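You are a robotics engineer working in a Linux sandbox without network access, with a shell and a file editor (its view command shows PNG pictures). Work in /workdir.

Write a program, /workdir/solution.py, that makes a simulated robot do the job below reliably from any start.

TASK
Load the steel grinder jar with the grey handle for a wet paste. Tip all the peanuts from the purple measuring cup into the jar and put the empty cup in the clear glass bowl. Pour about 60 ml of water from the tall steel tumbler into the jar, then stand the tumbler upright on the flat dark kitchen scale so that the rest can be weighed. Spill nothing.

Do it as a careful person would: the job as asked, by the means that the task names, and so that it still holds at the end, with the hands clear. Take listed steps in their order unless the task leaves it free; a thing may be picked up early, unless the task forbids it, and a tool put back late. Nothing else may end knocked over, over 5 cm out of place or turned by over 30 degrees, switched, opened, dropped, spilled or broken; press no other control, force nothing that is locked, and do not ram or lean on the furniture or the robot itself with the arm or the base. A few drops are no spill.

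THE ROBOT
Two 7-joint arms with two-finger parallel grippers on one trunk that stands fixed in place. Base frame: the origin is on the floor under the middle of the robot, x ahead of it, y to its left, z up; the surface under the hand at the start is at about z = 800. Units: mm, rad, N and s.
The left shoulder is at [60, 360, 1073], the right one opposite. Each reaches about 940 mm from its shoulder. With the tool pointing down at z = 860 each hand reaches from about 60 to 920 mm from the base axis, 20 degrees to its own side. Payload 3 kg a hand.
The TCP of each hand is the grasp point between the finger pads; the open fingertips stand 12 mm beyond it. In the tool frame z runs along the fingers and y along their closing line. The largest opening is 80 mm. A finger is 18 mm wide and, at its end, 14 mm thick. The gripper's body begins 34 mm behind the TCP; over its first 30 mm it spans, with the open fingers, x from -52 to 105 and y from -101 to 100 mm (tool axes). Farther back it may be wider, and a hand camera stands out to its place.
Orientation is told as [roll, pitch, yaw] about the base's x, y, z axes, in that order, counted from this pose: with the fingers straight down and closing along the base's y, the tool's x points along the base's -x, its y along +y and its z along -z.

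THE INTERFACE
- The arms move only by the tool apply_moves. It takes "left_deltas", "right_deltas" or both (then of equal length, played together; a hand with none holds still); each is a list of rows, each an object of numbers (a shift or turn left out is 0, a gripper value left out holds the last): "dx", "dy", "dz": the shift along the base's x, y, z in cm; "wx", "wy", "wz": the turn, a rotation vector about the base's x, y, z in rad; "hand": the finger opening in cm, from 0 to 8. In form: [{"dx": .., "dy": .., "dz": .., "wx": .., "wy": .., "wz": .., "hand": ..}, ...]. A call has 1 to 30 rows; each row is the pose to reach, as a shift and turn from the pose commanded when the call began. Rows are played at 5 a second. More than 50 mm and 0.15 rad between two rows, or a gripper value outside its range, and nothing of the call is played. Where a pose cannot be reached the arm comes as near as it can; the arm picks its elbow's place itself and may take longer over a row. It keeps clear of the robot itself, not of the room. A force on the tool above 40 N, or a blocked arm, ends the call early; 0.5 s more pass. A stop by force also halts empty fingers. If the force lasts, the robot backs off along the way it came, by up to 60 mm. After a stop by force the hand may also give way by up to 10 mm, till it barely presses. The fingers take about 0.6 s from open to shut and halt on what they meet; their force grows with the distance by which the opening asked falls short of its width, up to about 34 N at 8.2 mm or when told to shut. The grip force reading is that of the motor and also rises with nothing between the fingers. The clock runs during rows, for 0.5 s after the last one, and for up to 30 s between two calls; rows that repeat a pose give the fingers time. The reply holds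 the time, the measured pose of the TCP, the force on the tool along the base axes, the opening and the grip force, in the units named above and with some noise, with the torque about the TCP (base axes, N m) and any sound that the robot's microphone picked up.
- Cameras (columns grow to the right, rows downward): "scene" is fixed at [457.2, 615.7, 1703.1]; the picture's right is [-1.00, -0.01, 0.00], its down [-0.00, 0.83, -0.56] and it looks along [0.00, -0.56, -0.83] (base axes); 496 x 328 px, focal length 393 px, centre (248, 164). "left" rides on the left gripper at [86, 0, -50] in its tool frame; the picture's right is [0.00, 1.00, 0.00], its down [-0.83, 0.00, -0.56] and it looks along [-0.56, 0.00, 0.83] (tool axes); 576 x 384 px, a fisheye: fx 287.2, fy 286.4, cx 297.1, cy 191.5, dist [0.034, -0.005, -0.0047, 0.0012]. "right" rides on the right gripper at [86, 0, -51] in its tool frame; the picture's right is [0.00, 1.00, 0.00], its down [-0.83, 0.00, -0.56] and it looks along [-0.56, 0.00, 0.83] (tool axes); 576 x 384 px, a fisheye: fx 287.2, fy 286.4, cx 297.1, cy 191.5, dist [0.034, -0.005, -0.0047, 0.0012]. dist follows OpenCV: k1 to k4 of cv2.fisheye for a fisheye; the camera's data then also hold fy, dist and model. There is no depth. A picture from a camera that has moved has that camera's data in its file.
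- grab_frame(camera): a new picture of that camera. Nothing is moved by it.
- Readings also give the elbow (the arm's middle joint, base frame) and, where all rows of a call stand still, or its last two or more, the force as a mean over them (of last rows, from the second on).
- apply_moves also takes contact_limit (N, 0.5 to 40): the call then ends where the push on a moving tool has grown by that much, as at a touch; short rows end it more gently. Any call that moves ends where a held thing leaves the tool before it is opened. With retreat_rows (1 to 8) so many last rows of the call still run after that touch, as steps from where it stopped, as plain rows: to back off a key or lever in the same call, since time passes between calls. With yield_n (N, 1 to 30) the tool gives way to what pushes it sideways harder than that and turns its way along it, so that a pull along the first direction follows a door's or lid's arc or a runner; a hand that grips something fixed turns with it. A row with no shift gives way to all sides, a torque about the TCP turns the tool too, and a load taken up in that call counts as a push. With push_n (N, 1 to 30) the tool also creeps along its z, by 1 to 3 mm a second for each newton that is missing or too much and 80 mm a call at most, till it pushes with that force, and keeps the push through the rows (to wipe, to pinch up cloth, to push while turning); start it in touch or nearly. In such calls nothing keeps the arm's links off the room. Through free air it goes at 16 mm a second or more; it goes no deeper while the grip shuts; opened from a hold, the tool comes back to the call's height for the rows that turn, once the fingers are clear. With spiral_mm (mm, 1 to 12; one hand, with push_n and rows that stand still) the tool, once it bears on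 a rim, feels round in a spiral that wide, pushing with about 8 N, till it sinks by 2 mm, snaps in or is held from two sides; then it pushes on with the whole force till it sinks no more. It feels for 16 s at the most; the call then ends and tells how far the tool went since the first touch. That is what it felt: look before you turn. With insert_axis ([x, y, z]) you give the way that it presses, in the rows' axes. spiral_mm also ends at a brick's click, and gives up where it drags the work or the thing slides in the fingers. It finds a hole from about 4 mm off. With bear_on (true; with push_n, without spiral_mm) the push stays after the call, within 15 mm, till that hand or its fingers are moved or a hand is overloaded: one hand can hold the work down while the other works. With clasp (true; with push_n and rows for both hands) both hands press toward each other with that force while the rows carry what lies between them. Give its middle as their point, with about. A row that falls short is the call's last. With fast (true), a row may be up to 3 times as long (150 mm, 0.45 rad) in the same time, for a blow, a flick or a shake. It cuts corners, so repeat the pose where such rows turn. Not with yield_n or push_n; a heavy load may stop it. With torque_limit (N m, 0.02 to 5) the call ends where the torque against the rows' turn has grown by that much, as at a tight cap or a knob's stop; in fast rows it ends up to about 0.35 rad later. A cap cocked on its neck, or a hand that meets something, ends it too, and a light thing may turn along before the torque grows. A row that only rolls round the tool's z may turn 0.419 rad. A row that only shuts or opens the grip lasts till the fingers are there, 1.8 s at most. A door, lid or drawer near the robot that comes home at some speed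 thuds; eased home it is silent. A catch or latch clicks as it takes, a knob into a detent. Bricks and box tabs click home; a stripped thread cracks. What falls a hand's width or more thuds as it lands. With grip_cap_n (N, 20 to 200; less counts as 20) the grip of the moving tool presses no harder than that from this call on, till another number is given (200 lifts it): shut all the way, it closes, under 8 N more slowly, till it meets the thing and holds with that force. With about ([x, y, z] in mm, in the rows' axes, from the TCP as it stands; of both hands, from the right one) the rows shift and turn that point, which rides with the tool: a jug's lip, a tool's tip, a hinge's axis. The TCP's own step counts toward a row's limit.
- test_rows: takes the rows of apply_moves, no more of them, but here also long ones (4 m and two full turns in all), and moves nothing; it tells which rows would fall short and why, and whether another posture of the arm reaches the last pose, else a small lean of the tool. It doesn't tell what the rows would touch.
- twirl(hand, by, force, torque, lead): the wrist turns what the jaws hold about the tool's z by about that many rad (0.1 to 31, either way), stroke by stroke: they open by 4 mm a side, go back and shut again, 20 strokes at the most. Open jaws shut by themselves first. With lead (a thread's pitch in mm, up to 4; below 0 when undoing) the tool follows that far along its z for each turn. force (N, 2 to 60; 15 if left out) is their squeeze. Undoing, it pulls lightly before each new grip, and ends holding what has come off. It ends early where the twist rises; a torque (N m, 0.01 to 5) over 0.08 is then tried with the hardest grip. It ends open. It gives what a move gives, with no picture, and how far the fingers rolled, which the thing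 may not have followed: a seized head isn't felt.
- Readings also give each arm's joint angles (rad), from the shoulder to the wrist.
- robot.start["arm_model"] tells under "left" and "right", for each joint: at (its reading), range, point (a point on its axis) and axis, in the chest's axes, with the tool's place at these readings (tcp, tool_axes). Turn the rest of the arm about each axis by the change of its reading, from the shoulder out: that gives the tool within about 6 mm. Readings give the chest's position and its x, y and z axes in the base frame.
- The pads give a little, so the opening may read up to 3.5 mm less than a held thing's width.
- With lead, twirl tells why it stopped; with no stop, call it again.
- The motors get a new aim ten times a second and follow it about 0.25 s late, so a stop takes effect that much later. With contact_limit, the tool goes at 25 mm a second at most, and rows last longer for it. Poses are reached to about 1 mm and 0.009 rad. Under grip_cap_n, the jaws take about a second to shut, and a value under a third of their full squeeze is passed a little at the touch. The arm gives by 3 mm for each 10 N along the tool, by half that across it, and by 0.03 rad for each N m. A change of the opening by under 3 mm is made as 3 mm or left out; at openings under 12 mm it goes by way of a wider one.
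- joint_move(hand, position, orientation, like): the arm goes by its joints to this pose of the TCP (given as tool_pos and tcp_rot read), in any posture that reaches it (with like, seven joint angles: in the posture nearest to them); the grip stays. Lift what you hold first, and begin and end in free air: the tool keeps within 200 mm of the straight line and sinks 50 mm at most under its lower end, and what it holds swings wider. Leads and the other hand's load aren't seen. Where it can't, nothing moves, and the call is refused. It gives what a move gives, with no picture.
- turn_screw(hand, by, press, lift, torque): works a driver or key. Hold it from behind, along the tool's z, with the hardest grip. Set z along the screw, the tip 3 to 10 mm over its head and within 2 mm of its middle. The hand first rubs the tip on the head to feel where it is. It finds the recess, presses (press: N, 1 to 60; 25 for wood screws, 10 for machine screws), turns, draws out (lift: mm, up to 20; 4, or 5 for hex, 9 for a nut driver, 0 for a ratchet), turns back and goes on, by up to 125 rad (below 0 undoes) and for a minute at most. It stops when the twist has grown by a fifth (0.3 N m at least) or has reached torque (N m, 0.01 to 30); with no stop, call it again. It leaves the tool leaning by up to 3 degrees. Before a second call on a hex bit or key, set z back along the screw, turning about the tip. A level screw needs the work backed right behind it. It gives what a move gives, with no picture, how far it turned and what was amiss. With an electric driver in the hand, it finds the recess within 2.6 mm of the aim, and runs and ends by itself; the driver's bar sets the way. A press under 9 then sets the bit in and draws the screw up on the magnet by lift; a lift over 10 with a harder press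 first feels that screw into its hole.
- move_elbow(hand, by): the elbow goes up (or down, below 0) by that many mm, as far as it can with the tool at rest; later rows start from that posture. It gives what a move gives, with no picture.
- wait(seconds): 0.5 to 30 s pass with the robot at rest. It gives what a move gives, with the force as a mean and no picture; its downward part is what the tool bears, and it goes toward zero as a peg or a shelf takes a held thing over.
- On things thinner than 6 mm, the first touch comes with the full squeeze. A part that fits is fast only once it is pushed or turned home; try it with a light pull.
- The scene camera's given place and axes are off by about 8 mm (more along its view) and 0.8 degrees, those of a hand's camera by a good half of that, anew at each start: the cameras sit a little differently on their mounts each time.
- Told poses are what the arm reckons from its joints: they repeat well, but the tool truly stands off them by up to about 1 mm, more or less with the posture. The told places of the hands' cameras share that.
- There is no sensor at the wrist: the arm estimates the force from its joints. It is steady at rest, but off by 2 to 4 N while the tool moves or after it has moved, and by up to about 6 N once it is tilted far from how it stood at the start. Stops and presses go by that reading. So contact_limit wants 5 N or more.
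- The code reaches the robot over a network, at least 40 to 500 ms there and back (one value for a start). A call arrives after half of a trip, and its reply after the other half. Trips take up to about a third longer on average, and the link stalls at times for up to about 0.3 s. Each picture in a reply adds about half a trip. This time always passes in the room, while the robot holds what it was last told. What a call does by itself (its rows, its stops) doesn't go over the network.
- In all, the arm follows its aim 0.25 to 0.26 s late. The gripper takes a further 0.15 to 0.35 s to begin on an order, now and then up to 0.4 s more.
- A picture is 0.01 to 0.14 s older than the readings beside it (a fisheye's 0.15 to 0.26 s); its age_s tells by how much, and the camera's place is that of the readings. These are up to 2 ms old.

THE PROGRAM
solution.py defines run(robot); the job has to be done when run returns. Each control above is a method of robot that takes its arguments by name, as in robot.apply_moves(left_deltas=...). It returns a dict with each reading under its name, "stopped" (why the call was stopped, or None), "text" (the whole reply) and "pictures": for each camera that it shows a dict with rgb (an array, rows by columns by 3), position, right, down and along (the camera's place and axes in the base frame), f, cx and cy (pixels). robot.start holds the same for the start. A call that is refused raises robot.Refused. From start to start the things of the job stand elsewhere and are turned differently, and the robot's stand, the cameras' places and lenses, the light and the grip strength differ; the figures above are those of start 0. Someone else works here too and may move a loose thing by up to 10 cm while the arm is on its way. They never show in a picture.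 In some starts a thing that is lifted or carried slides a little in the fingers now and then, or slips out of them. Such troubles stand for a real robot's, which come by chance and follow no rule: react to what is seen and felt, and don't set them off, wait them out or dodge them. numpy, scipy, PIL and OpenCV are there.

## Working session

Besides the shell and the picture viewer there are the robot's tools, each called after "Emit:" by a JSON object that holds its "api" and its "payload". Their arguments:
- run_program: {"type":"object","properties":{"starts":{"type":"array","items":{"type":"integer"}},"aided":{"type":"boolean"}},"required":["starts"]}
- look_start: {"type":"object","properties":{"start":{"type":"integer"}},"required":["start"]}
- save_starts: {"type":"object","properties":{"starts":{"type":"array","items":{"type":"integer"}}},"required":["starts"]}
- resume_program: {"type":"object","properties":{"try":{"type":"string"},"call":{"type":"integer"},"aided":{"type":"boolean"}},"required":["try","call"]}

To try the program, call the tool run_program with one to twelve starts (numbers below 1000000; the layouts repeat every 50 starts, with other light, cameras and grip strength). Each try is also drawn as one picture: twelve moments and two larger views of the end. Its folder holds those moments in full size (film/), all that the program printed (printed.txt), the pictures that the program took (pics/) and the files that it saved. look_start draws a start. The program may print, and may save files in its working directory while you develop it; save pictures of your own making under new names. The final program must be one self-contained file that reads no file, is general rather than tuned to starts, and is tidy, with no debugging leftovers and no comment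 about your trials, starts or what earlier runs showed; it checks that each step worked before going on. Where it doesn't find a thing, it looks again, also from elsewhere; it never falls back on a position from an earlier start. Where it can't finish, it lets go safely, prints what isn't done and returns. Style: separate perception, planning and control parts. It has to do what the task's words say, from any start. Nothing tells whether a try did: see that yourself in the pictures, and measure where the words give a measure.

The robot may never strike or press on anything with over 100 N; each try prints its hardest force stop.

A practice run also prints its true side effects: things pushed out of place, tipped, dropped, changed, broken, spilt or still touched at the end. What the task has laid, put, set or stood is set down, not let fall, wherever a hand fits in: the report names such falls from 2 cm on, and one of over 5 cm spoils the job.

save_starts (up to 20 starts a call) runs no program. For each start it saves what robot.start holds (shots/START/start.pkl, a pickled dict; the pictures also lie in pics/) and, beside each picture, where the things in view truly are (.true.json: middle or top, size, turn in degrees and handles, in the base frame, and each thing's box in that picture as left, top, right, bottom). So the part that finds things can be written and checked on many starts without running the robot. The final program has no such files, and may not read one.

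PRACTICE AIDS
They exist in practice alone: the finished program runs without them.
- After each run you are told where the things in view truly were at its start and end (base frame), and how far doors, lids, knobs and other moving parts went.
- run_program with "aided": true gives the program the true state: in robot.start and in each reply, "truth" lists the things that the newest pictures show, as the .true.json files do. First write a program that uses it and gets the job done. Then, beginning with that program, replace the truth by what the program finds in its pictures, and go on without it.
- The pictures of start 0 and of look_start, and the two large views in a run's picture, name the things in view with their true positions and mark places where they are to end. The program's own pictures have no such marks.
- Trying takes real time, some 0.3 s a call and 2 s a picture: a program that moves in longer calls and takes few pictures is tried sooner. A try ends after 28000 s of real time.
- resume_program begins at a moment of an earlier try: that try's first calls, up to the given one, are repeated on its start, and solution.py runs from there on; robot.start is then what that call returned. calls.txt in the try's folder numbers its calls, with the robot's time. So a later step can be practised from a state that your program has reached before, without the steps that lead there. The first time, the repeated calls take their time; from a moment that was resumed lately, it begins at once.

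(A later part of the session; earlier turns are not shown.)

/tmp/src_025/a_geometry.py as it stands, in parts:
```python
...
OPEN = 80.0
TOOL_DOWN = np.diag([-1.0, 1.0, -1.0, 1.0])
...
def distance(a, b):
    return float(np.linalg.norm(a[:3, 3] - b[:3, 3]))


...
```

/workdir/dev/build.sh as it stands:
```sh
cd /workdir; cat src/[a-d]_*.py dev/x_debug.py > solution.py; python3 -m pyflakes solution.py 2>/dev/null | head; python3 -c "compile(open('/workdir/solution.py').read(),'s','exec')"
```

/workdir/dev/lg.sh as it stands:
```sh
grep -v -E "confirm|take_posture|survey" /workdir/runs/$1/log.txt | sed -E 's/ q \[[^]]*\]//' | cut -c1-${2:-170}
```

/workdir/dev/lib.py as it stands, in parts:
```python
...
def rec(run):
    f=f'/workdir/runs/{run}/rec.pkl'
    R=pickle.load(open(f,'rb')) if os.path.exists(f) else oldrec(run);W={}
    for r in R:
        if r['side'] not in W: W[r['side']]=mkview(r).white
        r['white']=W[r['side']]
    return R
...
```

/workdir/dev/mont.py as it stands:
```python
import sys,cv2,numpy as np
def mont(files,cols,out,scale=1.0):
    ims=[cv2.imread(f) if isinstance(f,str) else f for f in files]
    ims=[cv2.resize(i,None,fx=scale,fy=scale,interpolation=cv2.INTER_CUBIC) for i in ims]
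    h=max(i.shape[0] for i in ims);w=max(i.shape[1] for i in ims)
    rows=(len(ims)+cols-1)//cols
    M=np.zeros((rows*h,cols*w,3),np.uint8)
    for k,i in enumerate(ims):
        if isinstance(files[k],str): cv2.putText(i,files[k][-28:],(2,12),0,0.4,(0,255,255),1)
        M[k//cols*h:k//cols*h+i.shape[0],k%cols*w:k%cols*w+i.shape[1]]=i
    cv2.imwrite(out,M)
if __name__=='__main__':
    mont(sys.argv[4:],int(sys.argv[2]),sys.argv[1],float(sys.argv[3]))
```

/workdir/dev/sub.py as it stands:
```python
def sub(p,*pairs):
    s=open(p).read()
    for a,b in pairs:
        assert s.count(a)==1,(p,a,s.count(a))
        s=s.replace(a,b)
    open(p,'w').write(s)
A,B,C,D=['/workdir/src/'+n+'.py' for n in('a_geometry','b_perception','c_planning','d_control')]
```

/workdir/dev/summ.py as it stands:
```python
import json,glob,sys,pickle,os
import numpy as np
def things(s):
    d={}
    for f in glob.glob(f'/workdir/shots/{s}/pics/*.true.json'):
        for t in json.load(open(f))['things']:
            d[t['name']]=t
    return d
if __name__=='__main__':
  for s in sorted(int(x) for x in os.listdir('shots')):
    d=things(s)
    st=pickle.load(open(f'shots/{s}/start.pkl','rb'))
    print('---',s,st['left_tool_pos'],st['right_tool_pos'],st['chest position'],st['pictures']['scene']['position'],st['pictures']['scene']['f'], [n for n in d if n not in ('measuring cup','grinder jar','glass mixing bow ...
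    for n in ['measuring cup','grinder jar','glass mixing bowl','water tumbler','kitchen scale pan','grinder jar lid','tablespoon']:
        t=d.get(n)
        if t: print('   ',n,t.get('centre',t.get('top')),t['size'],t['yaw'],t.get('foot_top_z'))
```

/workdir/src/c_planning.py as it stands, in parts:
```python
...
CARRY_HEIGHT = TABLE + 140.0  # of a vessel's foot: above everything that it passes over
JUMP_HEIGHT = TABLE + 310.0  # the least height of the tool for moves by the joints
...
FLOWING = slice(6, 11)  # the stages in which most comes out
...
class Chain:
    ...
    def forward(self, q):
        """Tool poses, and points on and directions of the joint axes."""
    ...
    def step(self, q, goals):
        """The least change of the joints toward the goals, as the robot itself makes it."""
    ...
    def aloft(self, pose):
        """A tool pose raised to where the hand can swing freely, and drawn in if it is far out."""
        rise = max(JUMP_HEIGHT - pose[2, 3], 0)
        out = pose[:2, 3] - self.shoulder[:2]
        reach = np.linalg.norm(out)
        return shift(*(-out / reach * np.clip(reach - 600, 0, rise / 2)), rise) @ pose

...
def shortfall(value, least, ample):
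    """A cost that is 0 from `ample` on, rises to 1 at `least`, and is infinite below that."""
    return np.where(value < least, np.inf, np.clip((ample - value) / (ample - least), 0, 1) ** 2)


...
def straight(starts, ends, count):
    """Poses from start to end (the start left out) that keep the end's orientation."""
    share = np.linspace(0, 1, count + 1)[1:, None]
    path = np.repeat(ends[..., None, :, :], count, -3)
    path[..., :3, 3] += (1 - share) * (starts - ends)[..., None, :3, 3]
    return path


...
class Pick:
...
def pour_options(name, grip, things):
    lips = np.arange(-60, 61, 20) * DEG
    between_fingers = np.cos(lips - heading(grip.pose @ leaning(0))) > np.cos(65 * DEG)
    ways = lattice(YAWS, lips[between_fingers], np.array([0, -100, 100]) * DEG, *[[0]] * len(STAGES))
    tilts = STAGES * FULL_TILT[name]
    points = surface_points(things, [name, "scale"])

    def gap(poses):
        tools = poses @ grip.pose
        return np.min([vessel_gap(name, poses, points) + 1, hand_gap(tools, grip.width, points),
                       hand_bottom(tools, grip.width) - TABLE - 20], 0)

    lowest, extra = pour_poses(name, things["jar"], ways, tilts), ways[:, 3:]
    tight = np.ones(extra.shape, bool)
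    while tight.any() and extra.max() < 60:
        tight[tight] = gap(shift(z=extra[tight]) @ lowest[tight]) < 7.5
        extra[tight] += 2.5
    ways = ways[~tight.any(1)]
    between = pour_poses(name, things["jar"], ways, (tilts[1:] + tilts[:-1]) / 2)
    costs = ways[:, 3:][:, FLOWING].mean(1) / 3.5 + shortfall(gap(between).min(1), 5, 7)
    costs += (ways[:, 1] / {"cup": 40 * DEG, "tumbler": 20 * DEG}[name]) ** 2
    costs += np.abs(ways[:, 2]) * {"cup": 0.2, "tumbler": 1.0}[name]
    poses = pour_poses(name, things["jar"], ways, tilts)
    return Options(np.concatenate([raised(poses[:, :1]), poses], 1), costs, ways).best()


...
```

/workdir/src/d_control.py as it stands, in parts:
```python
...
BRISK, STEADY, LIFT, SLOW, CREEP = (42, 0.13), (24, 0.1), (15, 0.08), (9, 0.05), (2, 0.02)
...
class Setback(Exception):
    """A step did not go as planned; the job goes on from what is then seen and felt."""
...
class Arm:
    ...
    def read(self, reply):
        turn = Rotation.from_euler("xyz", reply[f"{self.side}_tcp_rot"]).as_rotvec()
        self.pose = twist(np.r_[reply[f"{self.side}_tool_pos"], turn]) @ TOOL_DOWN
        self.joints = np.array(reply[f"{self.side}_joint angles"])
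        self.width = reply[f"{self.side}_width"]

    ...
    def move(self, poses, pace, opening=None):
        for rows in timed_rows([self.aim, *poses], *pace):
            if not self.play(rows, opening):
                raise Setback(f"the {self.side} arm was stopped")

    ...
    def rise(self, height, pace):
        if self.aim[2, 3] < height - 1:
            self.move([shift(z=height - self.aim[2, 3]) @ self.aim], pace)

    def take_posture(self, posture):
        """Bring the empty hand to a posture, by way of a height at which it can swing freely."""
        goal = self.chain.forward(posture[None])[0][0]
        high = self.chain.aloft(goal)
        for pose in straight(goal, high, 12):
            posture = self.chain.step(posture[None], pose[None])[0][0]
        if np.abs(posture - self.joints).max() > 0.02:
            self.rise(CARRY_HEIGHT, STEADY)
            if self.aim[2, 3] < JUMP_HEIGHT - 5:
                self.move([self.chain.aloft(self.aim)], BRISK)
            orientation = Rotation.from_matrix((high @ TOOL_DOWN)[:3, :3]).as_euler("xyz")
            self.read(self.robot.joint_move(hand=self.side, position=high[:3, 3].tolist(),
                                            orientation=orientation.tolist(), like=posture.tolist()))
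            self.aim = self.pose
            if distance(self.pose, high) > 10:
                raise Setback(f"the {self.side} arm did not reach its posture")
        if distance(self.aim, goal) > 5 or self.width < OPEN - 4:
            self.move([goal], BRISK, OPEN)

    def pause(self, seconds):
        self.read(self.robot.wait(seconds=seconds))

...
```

View /tmp/m1.png

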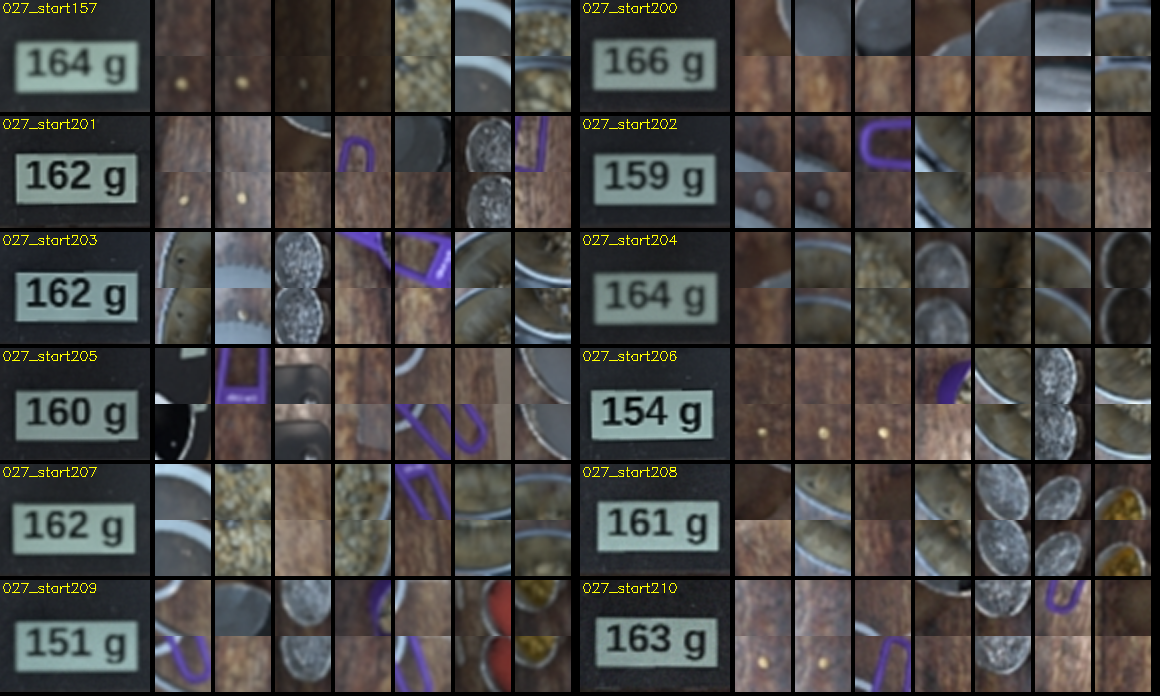

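```bash
cd /workdir; sh dev/lg.sh 027_start202 170 | tail -38 | head -24; sh dev/lg.sh 027_start208 170 | grep -E "best_pick|route|locate"; grep -h -B4 -A3 "best_pick" runs/027_start203/log.txt | cut -c1-200 | head -30; cd dev; python3 - <<'EOF'
from lib import *
R=pickle.load(open(f'/workdir/runs/027_start202/ins.pkl','rb'))
I=[np.asarray(r['picture']['rgb'],np.uint8)[...,::-1] for r in R]
Q=[np.asarray(r['picture']['rgb'],np.uint8)[...,::-1] for r in rec('027_start202') if r['tag']=='check_before_flow']
cv2.imwrite('/tmp/m1.png',cv2.resize(np.vstack([np.hstack([I[1],I[4]]),np.hstack([I[5],Q[-1]])]),None,fx=1.3,fy=1.3,interpolation=cv2.INTER_CUBIC))
EOF
```

```text
 330.1   pick_up l [299.1, 86.2, 938.3] w 79.9 F [2.9, -1.6, 0.0] 
 331.5 PIC 22 ['aim_anew', 'pick_up'] ([298.0, 85.0, 848.0], -71.0, 0)
 333.4   pick_up l [299.0, 86.0, 922.8] w 79.9 F [2.2, -1.0, -0.1] 
 336.3   feel<pick_up l [299.5, 85.9, 880.7] w 79.9 F [0.6, -0.9, -0.1] 
 338.3   set_opening<pick_up l [299.4, 85.9, 880.8] w 69.1 F [0.4, -0.7, -0.2] 
 341.5   pick_up l [299.1, 85.9, 1021.2] w 69.1 F [0.1, -0.8, -3.7] 
 341.5 route ['left'] Route 0.3 [60.    0.    0.    0.71] [ 0.78  0.57 -0.17  1.44 -0.53  1.26 -1.26] () 
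 349.8   travel l [669.9, 16.1, 1021.2] w 68.8 F [0.8, -1.2, -3.8] 
 351.2 PIC 23 ['take_stock'] ([670.0, 17.0, 988.0], -104.0, 0)
 351.2 held_pose ['tumbler'] <670.7 17.2 940.9 yaw 60.2 tilt 0.3> ((0.60, 0.95)) rel <1.5 -0.4 0.9 yaw 0.0 tilt 0.0>
 353.0 PIC 24 ['water_left', 'pour_water'] ([670.0, 17.0, 988.0], -104.0, 1)
 353.0 measure_water [] (<670.4 16.4 940.8 yaw 60.0 tilt 0.8>, 153.90) ((0.60, 0.94), 0.81, (0.60, 0.94), 0.81) 
 357.9   tilt<pour_water l [668.3, 21.1, 986.6] w 68.8 F [0.6, 0.4, -0.7] 
 359.4 PIC 25 ['check_before_flow', 'pour_water'] ([656.0, 0.0, 964.0], -97.0, 48)
 359.4 held_pose ['tumbler'] <639.6 -29.1 932.4 yaw 59.8 tilt 48.2> ((0.60, 1.00)) rel <0.5 -0.2 0.8 yaw -0.0 tilt 0.0>
 365.5   pour_water l [667.9, 20.3, 985.6] w 68.8 F [3.3, -1.3, -2.2] 
 369.2   tilt<pour_water l [666.9, 19.5, 998.7] w 68.8 F [1.3, -1.4, -2.8] 
 370.6 PIC 26 ['water_left', 'pour_water'] ([667.0, 20.0, 965.0], -104.0, 1)
 370.6 measure_water [] (<668.0 20.2 918.8 yaw 60.0 tilt 0.1>, 93.31) ((0.60, 0.97), 0.80, (0.60, 0.97), 0.80) 
 372.8    l [667.2, 19.7, 1019.3] w 68.8 F [2.0, -1.3, -5.7] 
 372.8 route ['left'] Route 0.2 <425.0 252.0 818.0 yaw 105.0 tilt 0.0> [ 0.76 -0.2  -0.26  2.41 -0.46  1.4  -0.59] () 
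 376.8   travel l [425.1, 251.0, 1019.4] w 68.8 F [1.3, -2.1, -2.0] 
 378.2 PIC 27 ['take_stock', 'put_away'] ([425.0, 251.0, 986.0], -59.0, 1)
 378.2 held_pose ['tumbler'] <426.2 252.4 939.0 yaw 105.0 tilt 0.1> ((0.60, 1.00)) rel <-0.1 -0.7 -0.5 yaw -0.0 tilt 0.0>
  36.2 locate ['jar'] <700.0 53.3 800.0 yaw -78.0 tilt 0.0> ((jar, locate, 0.80)) 
  36.2 locate ['tumbler'] <464.6 -34.3 800.0 yaw -0.0 tilt 0.0> ((tumbler, locate, 0.83)) 
  36.2 locate ['bowl'] <416.7 -420.9 800.0 yaw -0.0 tilt 0.0> ((bowl, locate, 0.84)) 
  36.2 locate ['cup'] <433.7 -211.3 800.0 yaw -135.9 tilt 0.0> ((cup, locate, 0.72)) 
  36.2 locate ['scale'] <455.0 249.0 800.0 yaw -0.0 tilt 0.0> ((scale, locate, 0.79)) 
  67.8 best_pick ['cup'] (Pick right 0.3 <433.7 -211.3 800.0 yaw -135.9 tilt 0.0> Grip L-0 lean36 [ 0.5   0.06 -0.03  2.23 -0.18  1.45 -0.23], False) () 
 123.1 route ['right'] Route 7.5 [240.    20.   100.    26.07] [ 0.55  0.69 -0.14  1.42  0.85  0.93  1.53] () 
 170.0 route ['right'] Route 1.1 <402.8 -447.8 820.3 yaw 150.0 tilt 25.9> [ 0.08 -0.06 -0.4   2.38  0.1   1.44  0.17] () 
 191.2 best_pick ['tumbler'] (Pick left 0.0 <464.6 -34.3 800.0 yaw 105.0 tilt 0.0> Grip L-0 lean34 [ 0.88  0.44 -0.02  1.57 -0.24  1.68 -0.41], False) () 
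 231.5 locate ['tumbler'] <460.7 -38.3 800.0 yaw 0.0 tilt 0.0> ((tumbler, locate, 0.78)) 
 231.5 best_pick ['tumbler'] (Pick left 0.0 <460.7 -38.3 800.0 yaw 105.0 tilt 0.0> Grip L-0 lean34 [ 0.89  0.44 -0.02  1.56 -0.23  1.68 -0.4 ], False) () 
 254.6 route ['left'] Route 0.3 [60.  0.  0.  0.] [ 0.65  0.58 -0.01  1.42 -0.61  1.28 -1.24] () 
 281.9 route ['left'] Route 0.2 <473.0 249.0 818.0 yaw 105.0 tilt 0.0> [ 0.58 -0.07 -0.12  2.28 -0.45  1.38 -0.66] () 
  62.5   take_posture<inspect<survey l [649.5, 269.8, 1100.5] w 79.9 F [0.9, -0.2, -0.1] q [-0.03  0.13  0.02  1.89  0.64  1.22  1.3 ] 
  63.9   inspect<survey l [649.5, 269.7, 1100.4] w 79.9 F [0.9, -0.2, -0.2] q [-0.03  0.13  0.02  1.89  0.64  1.21  1.3 ] 
  68.0   inspect<survey l [649.8, 29.3, 1100.7] w 79.9 F [0.3, -0.3, 0.1] q [0.23 0.27 0.19 1.75 0.61 0.97 1.67] 
  72.0   inspect<survey l [649.6, -170.2, 1100.8] w 79.9 F [-0.4, 1.6, 1.2] q [0.47 0.62 0.26 1.27 0.39 0.93 2.04] 
  72.0 best_pick ['cup'] (Pick left 0.3 <542.4 -47.8 800.0 yaw 158.8 tilt 0.0> Grip L-0 lean36 [0.63 0.8  0.02 1.09 0.15 1.85 0.28], False) () 
 105.0   take_posture<pick_up l [646.3, -166.8, 1110.8] w 79.9 F [1.1, 1.2, 0.2] q [0.47 0.59 0.26 1.29 0.4  0.94 2.04] 
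 108.3   take_posture<pick_up l [518.7, -27.4, 1110.4] w 79.9 F [-0.1, -0.2, 0.9] q [0.59 0.64 0.07 1.02 0.15 2.09 0.32] 
 110.3   take_posture<pick_up l [542.0, -47.9, 972.4] w 79.9 F [0.1, -0.4, 0.9] q [0.6  0.8  0.07 1.09 0.12 1.85 0.3 ] 
--
 195.2   set_down<put_back l [541.4, -46.8, 844.8] w 56.4 F [-1.1, -0.9, -1.2] q [ 0.57  0.53  0.04  2.02 -1.74  0.15 -1.23] 
 197.8   feel<set_down<put_back l [541.6, -46.9, 833.0] w 56.4 F [-0.4, -0.7, 0.7] q [ 0.57  0.56  0.04  2.   -1.79  0.16 -1.18] stopped in row 9 (left hand): the force on the tool changed by as much 
 199.3   set_opening<let_go<set_down<put_back l [541.6, -46.9, 833.0] w 70.4 F [-0.5, -0.9, 0.3] q [ 0.57  0.56  0.04  2.   -1.79  0.16 -1.18] 
 201.9   rise<let_go<set_down<put_back l [541.5, -46.5, 933.2] w 70.4 F [-0.9, -0.1, -1.1] q [ 0.5   0.33  0.12  2.15 -1.29  0.18 -1.68] 
 201.9 best_pick ['cup'] (Pick right 0.1 <541.8 -46.6 800.0 yaw -21.7 tilt 0.0> Grip L-0 lean28 [ 0.75  0.13 -0.12  2.25 -0.72  0.62 -1.56], False) () 
 205.6   rise<take_posture<change_to<pick_up l [541.1, -46.4, 939.7] w 70.4 F [-0.6, -0.7, -0.2] q [ 0.49  0.31  0.13  2.16 -1.25  0.18 -1.72] 
 207.7   take_posture<change_to<pick_up l [518.1, -26.9, 1109.3] w 70.4 F [-1.0, -0.4, -1.6] q [ 0.39 -0.09  0.31  2.28 -0.45  0.38 -2.44] 
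 209.7 best_pick ['cup'] (Pick right 0.1 <541.8 -46.6 800.0 yaw -21.7 tilt 0.0> Grip L-0 lean28 [ 0.75  0.13 -0.12  2.25 -0.72  0.62 -1.56], False) () 
 216.1   take_posture<change_to<pick_up l [269.6, 669.9, 1220.5] w 70.4 F [-0.3, -1.5, -1.7] q [-0.94 -0.58 -0.03  2.25 -0.01  1.47 -0.01] 
 217.4   take_posture<change_to<pick_up l [269.9, 670.0, 1219.2] w 79.9 F [-0.2, -1.2, -0.4] q [-0.94 -0.58 -0.02  2.25 -0.02  1.48 -0.01] 
 221.0   take_posture<pick_up r [541.7, -46.2, 1109.8] w 79.9 F [-0.3, 0.1, -0.1] q [ 0.69 -0.06 -0.02  2.12 -0.55  0.9  -1.78] 
--
 256.0   set_opening<let_go<set_down<put_away r [402.7, -416.6, 850.3] w 70.4 F [-0.7, 1.0, -1.3] q [ 0.4   0.   -0.55  2.72 -0.1   0.69 -0.86] 
 258.6   rise<let_go<set_down<put_away r [402.7, -416.8, 950.0] w 70.4 F [-0.2, 1.4, -0.2] q [ 0.4  -0.31 -0.55  2.66 -0.25  1.03 -0.75] 
 260.0 PIC 17 ['put_away'] ([440.0, -407.0, 825.0], 24.0, 4)
 260.0 cup_shows_in [] True () 
 260.0 best_pick ['tumbler'] (Pick left 0.0 <427.2 92.2 800.0 yaw 150.0 tilt 0.0> Grip L-0 lean34 [0.6  0.14 0.   1.98 0.05 1.61 0.07], False) () 
 267.2   take_posture<change_to<pick_up r [402.7, -416.0, 1109.8] w 70.4 F [0.2, 0.6, -0.1] q [ 0.37 -0.53 -0.43  2.4  -0.23  1.5  -0.73] 
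 270.3   take_posture<change_to<pick_up r [270.0, -670.1, 1220.0] w 70.4 F [-0.4, 0.2, -1.5] q [-0.94 -0.58 -0.02  2.25 -0.01  1.47 -0.02] 
 271.6   take_posture<change_to<pick_up r [270.2, -669.9, 1219.8] w 79.9 F [-0.8, -0.4, -1.1] q [-0.94 -0.58 -0.02  2.24 -0.01  1.48 -0.01] 
```

View /tmp/m1.png

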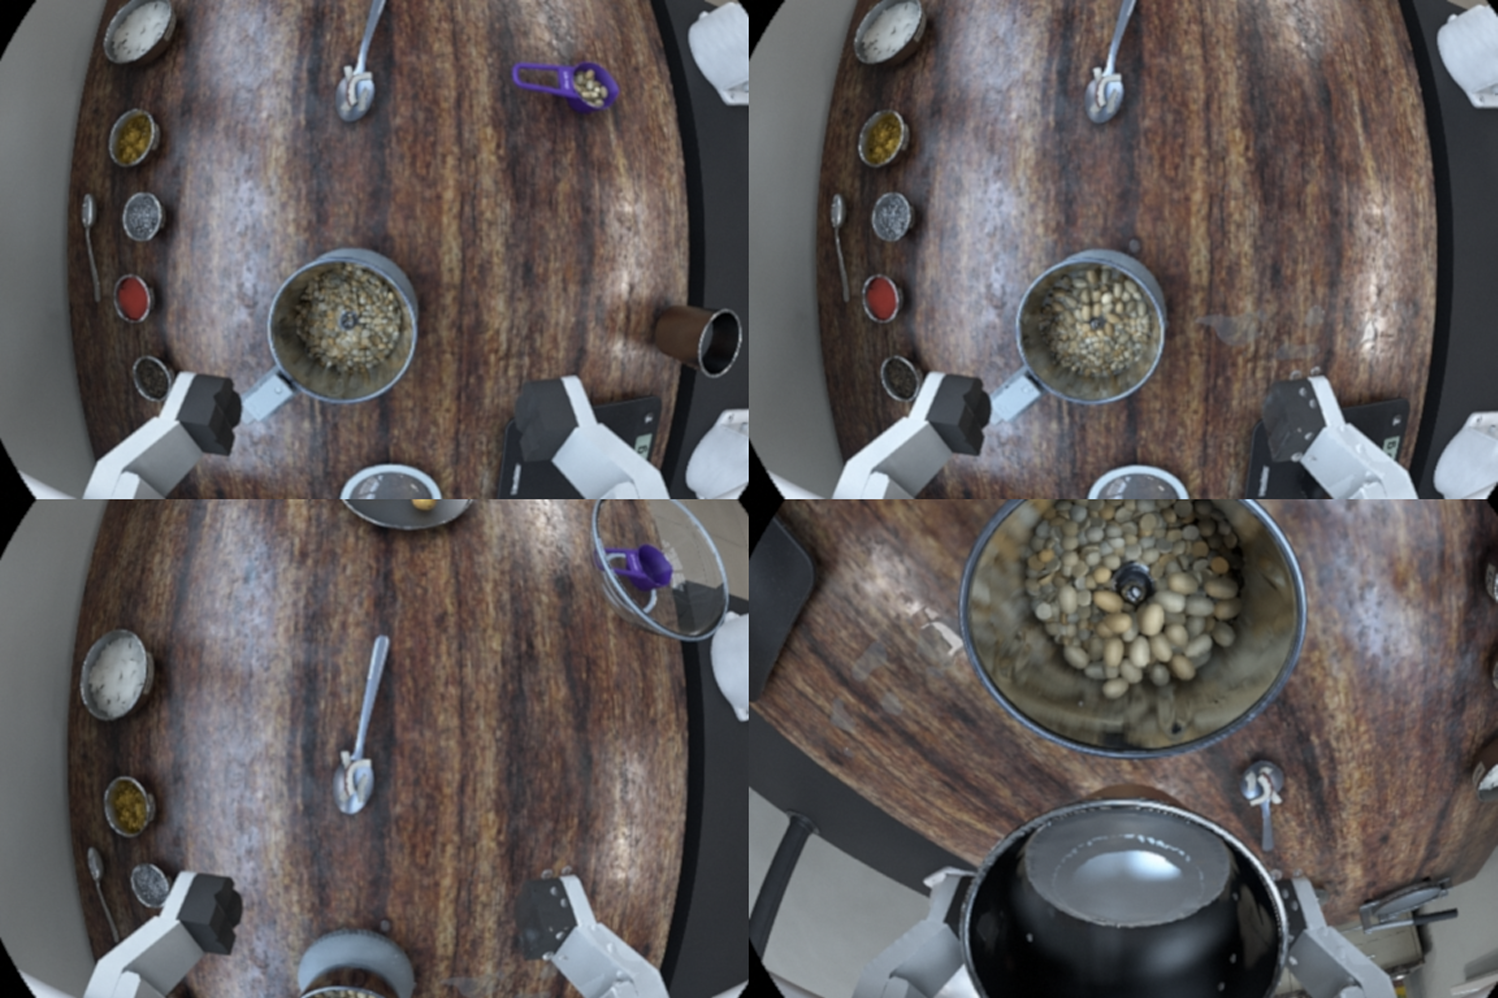

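```bash
cd /workdir/dev; cat > e13.py <<'EOF'
from sub import *
s=open(D).read()
a=s.index('    def take_posture(self, posture):');b=s.index('    def pause(self')
s=s[:a]+'''    def jump(self, posture):
        """Go by the joints to a posture, at a height at which the hand can swing freely."""
        low = self.chain.forward(posture[None])[0][0]
        high = self.chain.aloft(low)
        for pose in straight(low, high, 12):
            posture = self.chain.step(posture[None], pose[None])[0][0]
        if np.abs(posture - self.joints).max() < 0.02:
            return
        self.rise(CARRY_HEIGHT, STEADY)
        if self.aim[2, 3] < JUMP_HEIGHT - 5:
            self.move([self.chain.aloft(self.aim)], BRISK)
        orientation = Rotation.from_matrix((high @ TOOL_DOWN)[:3, :3]).as_euler("xyz")
        self.read(self.robot.joint_move(hand=self.side, position=high[:3, 3].tolist(),
                                        orientation=orientation.tolist(), like=posture.tolist()))
        self.aim = self.pose
        if distance(self.pose, high) > 10:
            raise Setback(f"the {self.side} arm did not reach its posture")

    def take_posture(self, posture):
        """Bring the empty hand to a posture and open it; a jump that is refused is made in two."""
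        try:
            self.jump(posture)
        except self.robot.Refused:
            self.jump((self.joints + posture) / 2)
            self.jump(posture)
        goal = self.chain.forward(posture[None])[0][0]
        if distance(self.aim, goal) > 5 or self.width < OPEN - 4:
            self.move([goal], BRISK, OPEN)

'''+s[b:]
open(D,'w').write(s)
sub(C,('''    costs = ways[:, 3:][:, FLOWING].mean(1) / 3.5 + shortfall(gap(between).min(1), 5, 7)
''','''    extra = ways[:, 3:][:, FLOWING].mean(1)
    costs = extra / 4 + (extra / 9) ** 2 + shortfall(gap(between).min(1), 5, 7)
'''))
EOF
python3 e13.py; python3 tp.py 0 10 > /tmp/a.txt 2>&1 & python3 tp.py 10 20 > /tmp/b.txt 2>&1; wait; cat /tmp/a.txt /tmp/b.txt
```

```text
Still running in the background as job /tmp/bash_jobs.1000/ff3fef4f6747 (pid 7864).
```

```bash
cat /tmp/a.txt /tmp/b.txt
```

```text
0 | l lean36 yaw-0 c0.3 pour[105, 0, 0, 0]1.0 goal1.0 | l lean34 yaw-0 c0.0 pour[60, 0, 0, 0]0.2 goal0.2 65s
1 | r lean28 yaw20 c0.5 pour[255, 20, -100, 5]3.4 goal1.3 | l lean34 yaw-0 c0.0 pour[60, 0, 0, 0]0.3 goal0.2 64s
2 | r lean28 yaw-0 c0.1 pour[255, 0, -100, 5]2.7 goal2.6 | l lean34 yaw-0 c0.0 pour[60, 0, 0, 1]0.3 goal0.2 76s
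3 | l lean36 yaw-0 c0.3 pour[105, 0, 100, 6]3.7 table1.6 | r lean28 yaw-0 c0.1 goal0.9 | l lean34 yaw-0 c0.0 pour[255, 0, 0, 0]0.5 goal0.2 79s
4 | l lean36 yaw-0 c0.3 pour[105, 0, 0, 0]1.1 table1.7 | r lean28 yaw-0 c0.1 goal1.0 | l lean34 yaw-0 c0.0 pour[60, 0, 0, 0]0.2 goal0.2 64s
5 | l lean36 yaw-0 c0.3 pour[105, 0, 100, 1]2.1 goal0.9 | l lean34 yaw-0 c0.0 pour[75, 20, 0, 0]1.6 goal0.2 55s
6 | r lean36 yaw-0 c0.4 pour[255, 0, -100, 1]1.7 goal1.2 | l lean34 yaw-0 c0.0 pour[60, 40, 0, 0]4.6 goal0.2 58s
7 | r lean36 yaw-0 c0.3 pour[240, 0, 100, 0]1.4 goal2.0 | r lean34 yaw-0 c0.0 pour[330, 0, 0, 0]0.8 goal0.1 60s
8 | l lean0 yaw180 c0.0 table4.9 | r lean28 yaw-0 c0.4 pour[240, 0, -100, 10]2.8 goal1.1 | l lean34 yaw-0 c0.0 pour[60, 0, 0, 0]0.3 goal0.2 129s
9 | l lean36 yaw-0 c0.3 pour[120, 0, 100, 0]1.3 goal1.8 | l lean34 yaw-0 c0.0 pour[60, 20, 0, 0]1.9 goal0.2 59s
10 | r lean0 yaw155 c0.5 table2.5 | l lean36 yaw-0 c0.3 pour[120, 0, 0, 0]0.8 goal0.9 | l lean34 yaw-0 c0.0 pour[60, 0, 0, 0]0.3 goal0.2 130s
11 | r lean18 yaw-0 c0.1 table5.5 | r lean36 yaw-0 c0.3 pour[240, 0, -100, 4]2.2 goal2.2 | r lean34 yaw-0 c0.0 pour[300, -20, 0, 0]1.2 goal0.1 139s
12 | l lean36 yaw-0 c0.5 pour[105, 0, 100, 3]3.6 table1.5 | r lean28 yaw-0 c0.1 goal0.9 | l lean34 yaw-0 c0.0 pour[75, 20, 0, 0]2.3 goal0.4 72s
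13 | l lean28 yaw-20 c0.5 pour[120, -20, 100, 10]3.4 goal0.8 | l lean34 yaw-0 c0.0 pour[60, 0, 0, 1]0.3 goal0.2 22s
14 | l lean28 yaw20 c0.7 pour[120, 20, 100, 9]2.8 goal0.8 | l lean34 yaw-0 c0.0 pour[60, 0, 0, 0]0.3 goal0.2 56s
15 | l lean36 yaw-0 c0.4 pour[105, 0, 100, 4]1.7 table1.9 | r lean28 yaw-0 c0.1 goal1.1 | l lean34 yaw-0 c0.0 pour[60, 0, 0, 0]0.2 goal0.2 82s
16 | l lean36 yaw-0 c0.4 pour[120, 0, 100, 0]1.1 goal1.2 | l lean34 yaw-0 c0.0 pour[60, 0, 0, 0]0.3 goal0.2 62s
17 | l lean36 yaw-0 c0.3 pour[105, 0, 100, 0]1.5 goal1.6 | r lean34 yaw-0 c0.0 pour[300, 0, 0, 0]0.2 goal0.1 24s
18 | l lean28 yaw20 c0.6 pour[120, 20, -100, 10]4.6 goal0.9 | l lean34 yaw-0 c0.0 pour[75, 0, 0, 0]0.3 goal0.2 68s
19 | l lean36 yaw-0 c0.3 pour[120, 0, -100, 4]1.6 goal0.9 | l lean34 yaw-0 c0.0 pour[75, 0, 0, 0]0.3 goal0.2 63s
```

```bash
cd /workdir; sh dev/build.sh
```

```text
(no output)
```

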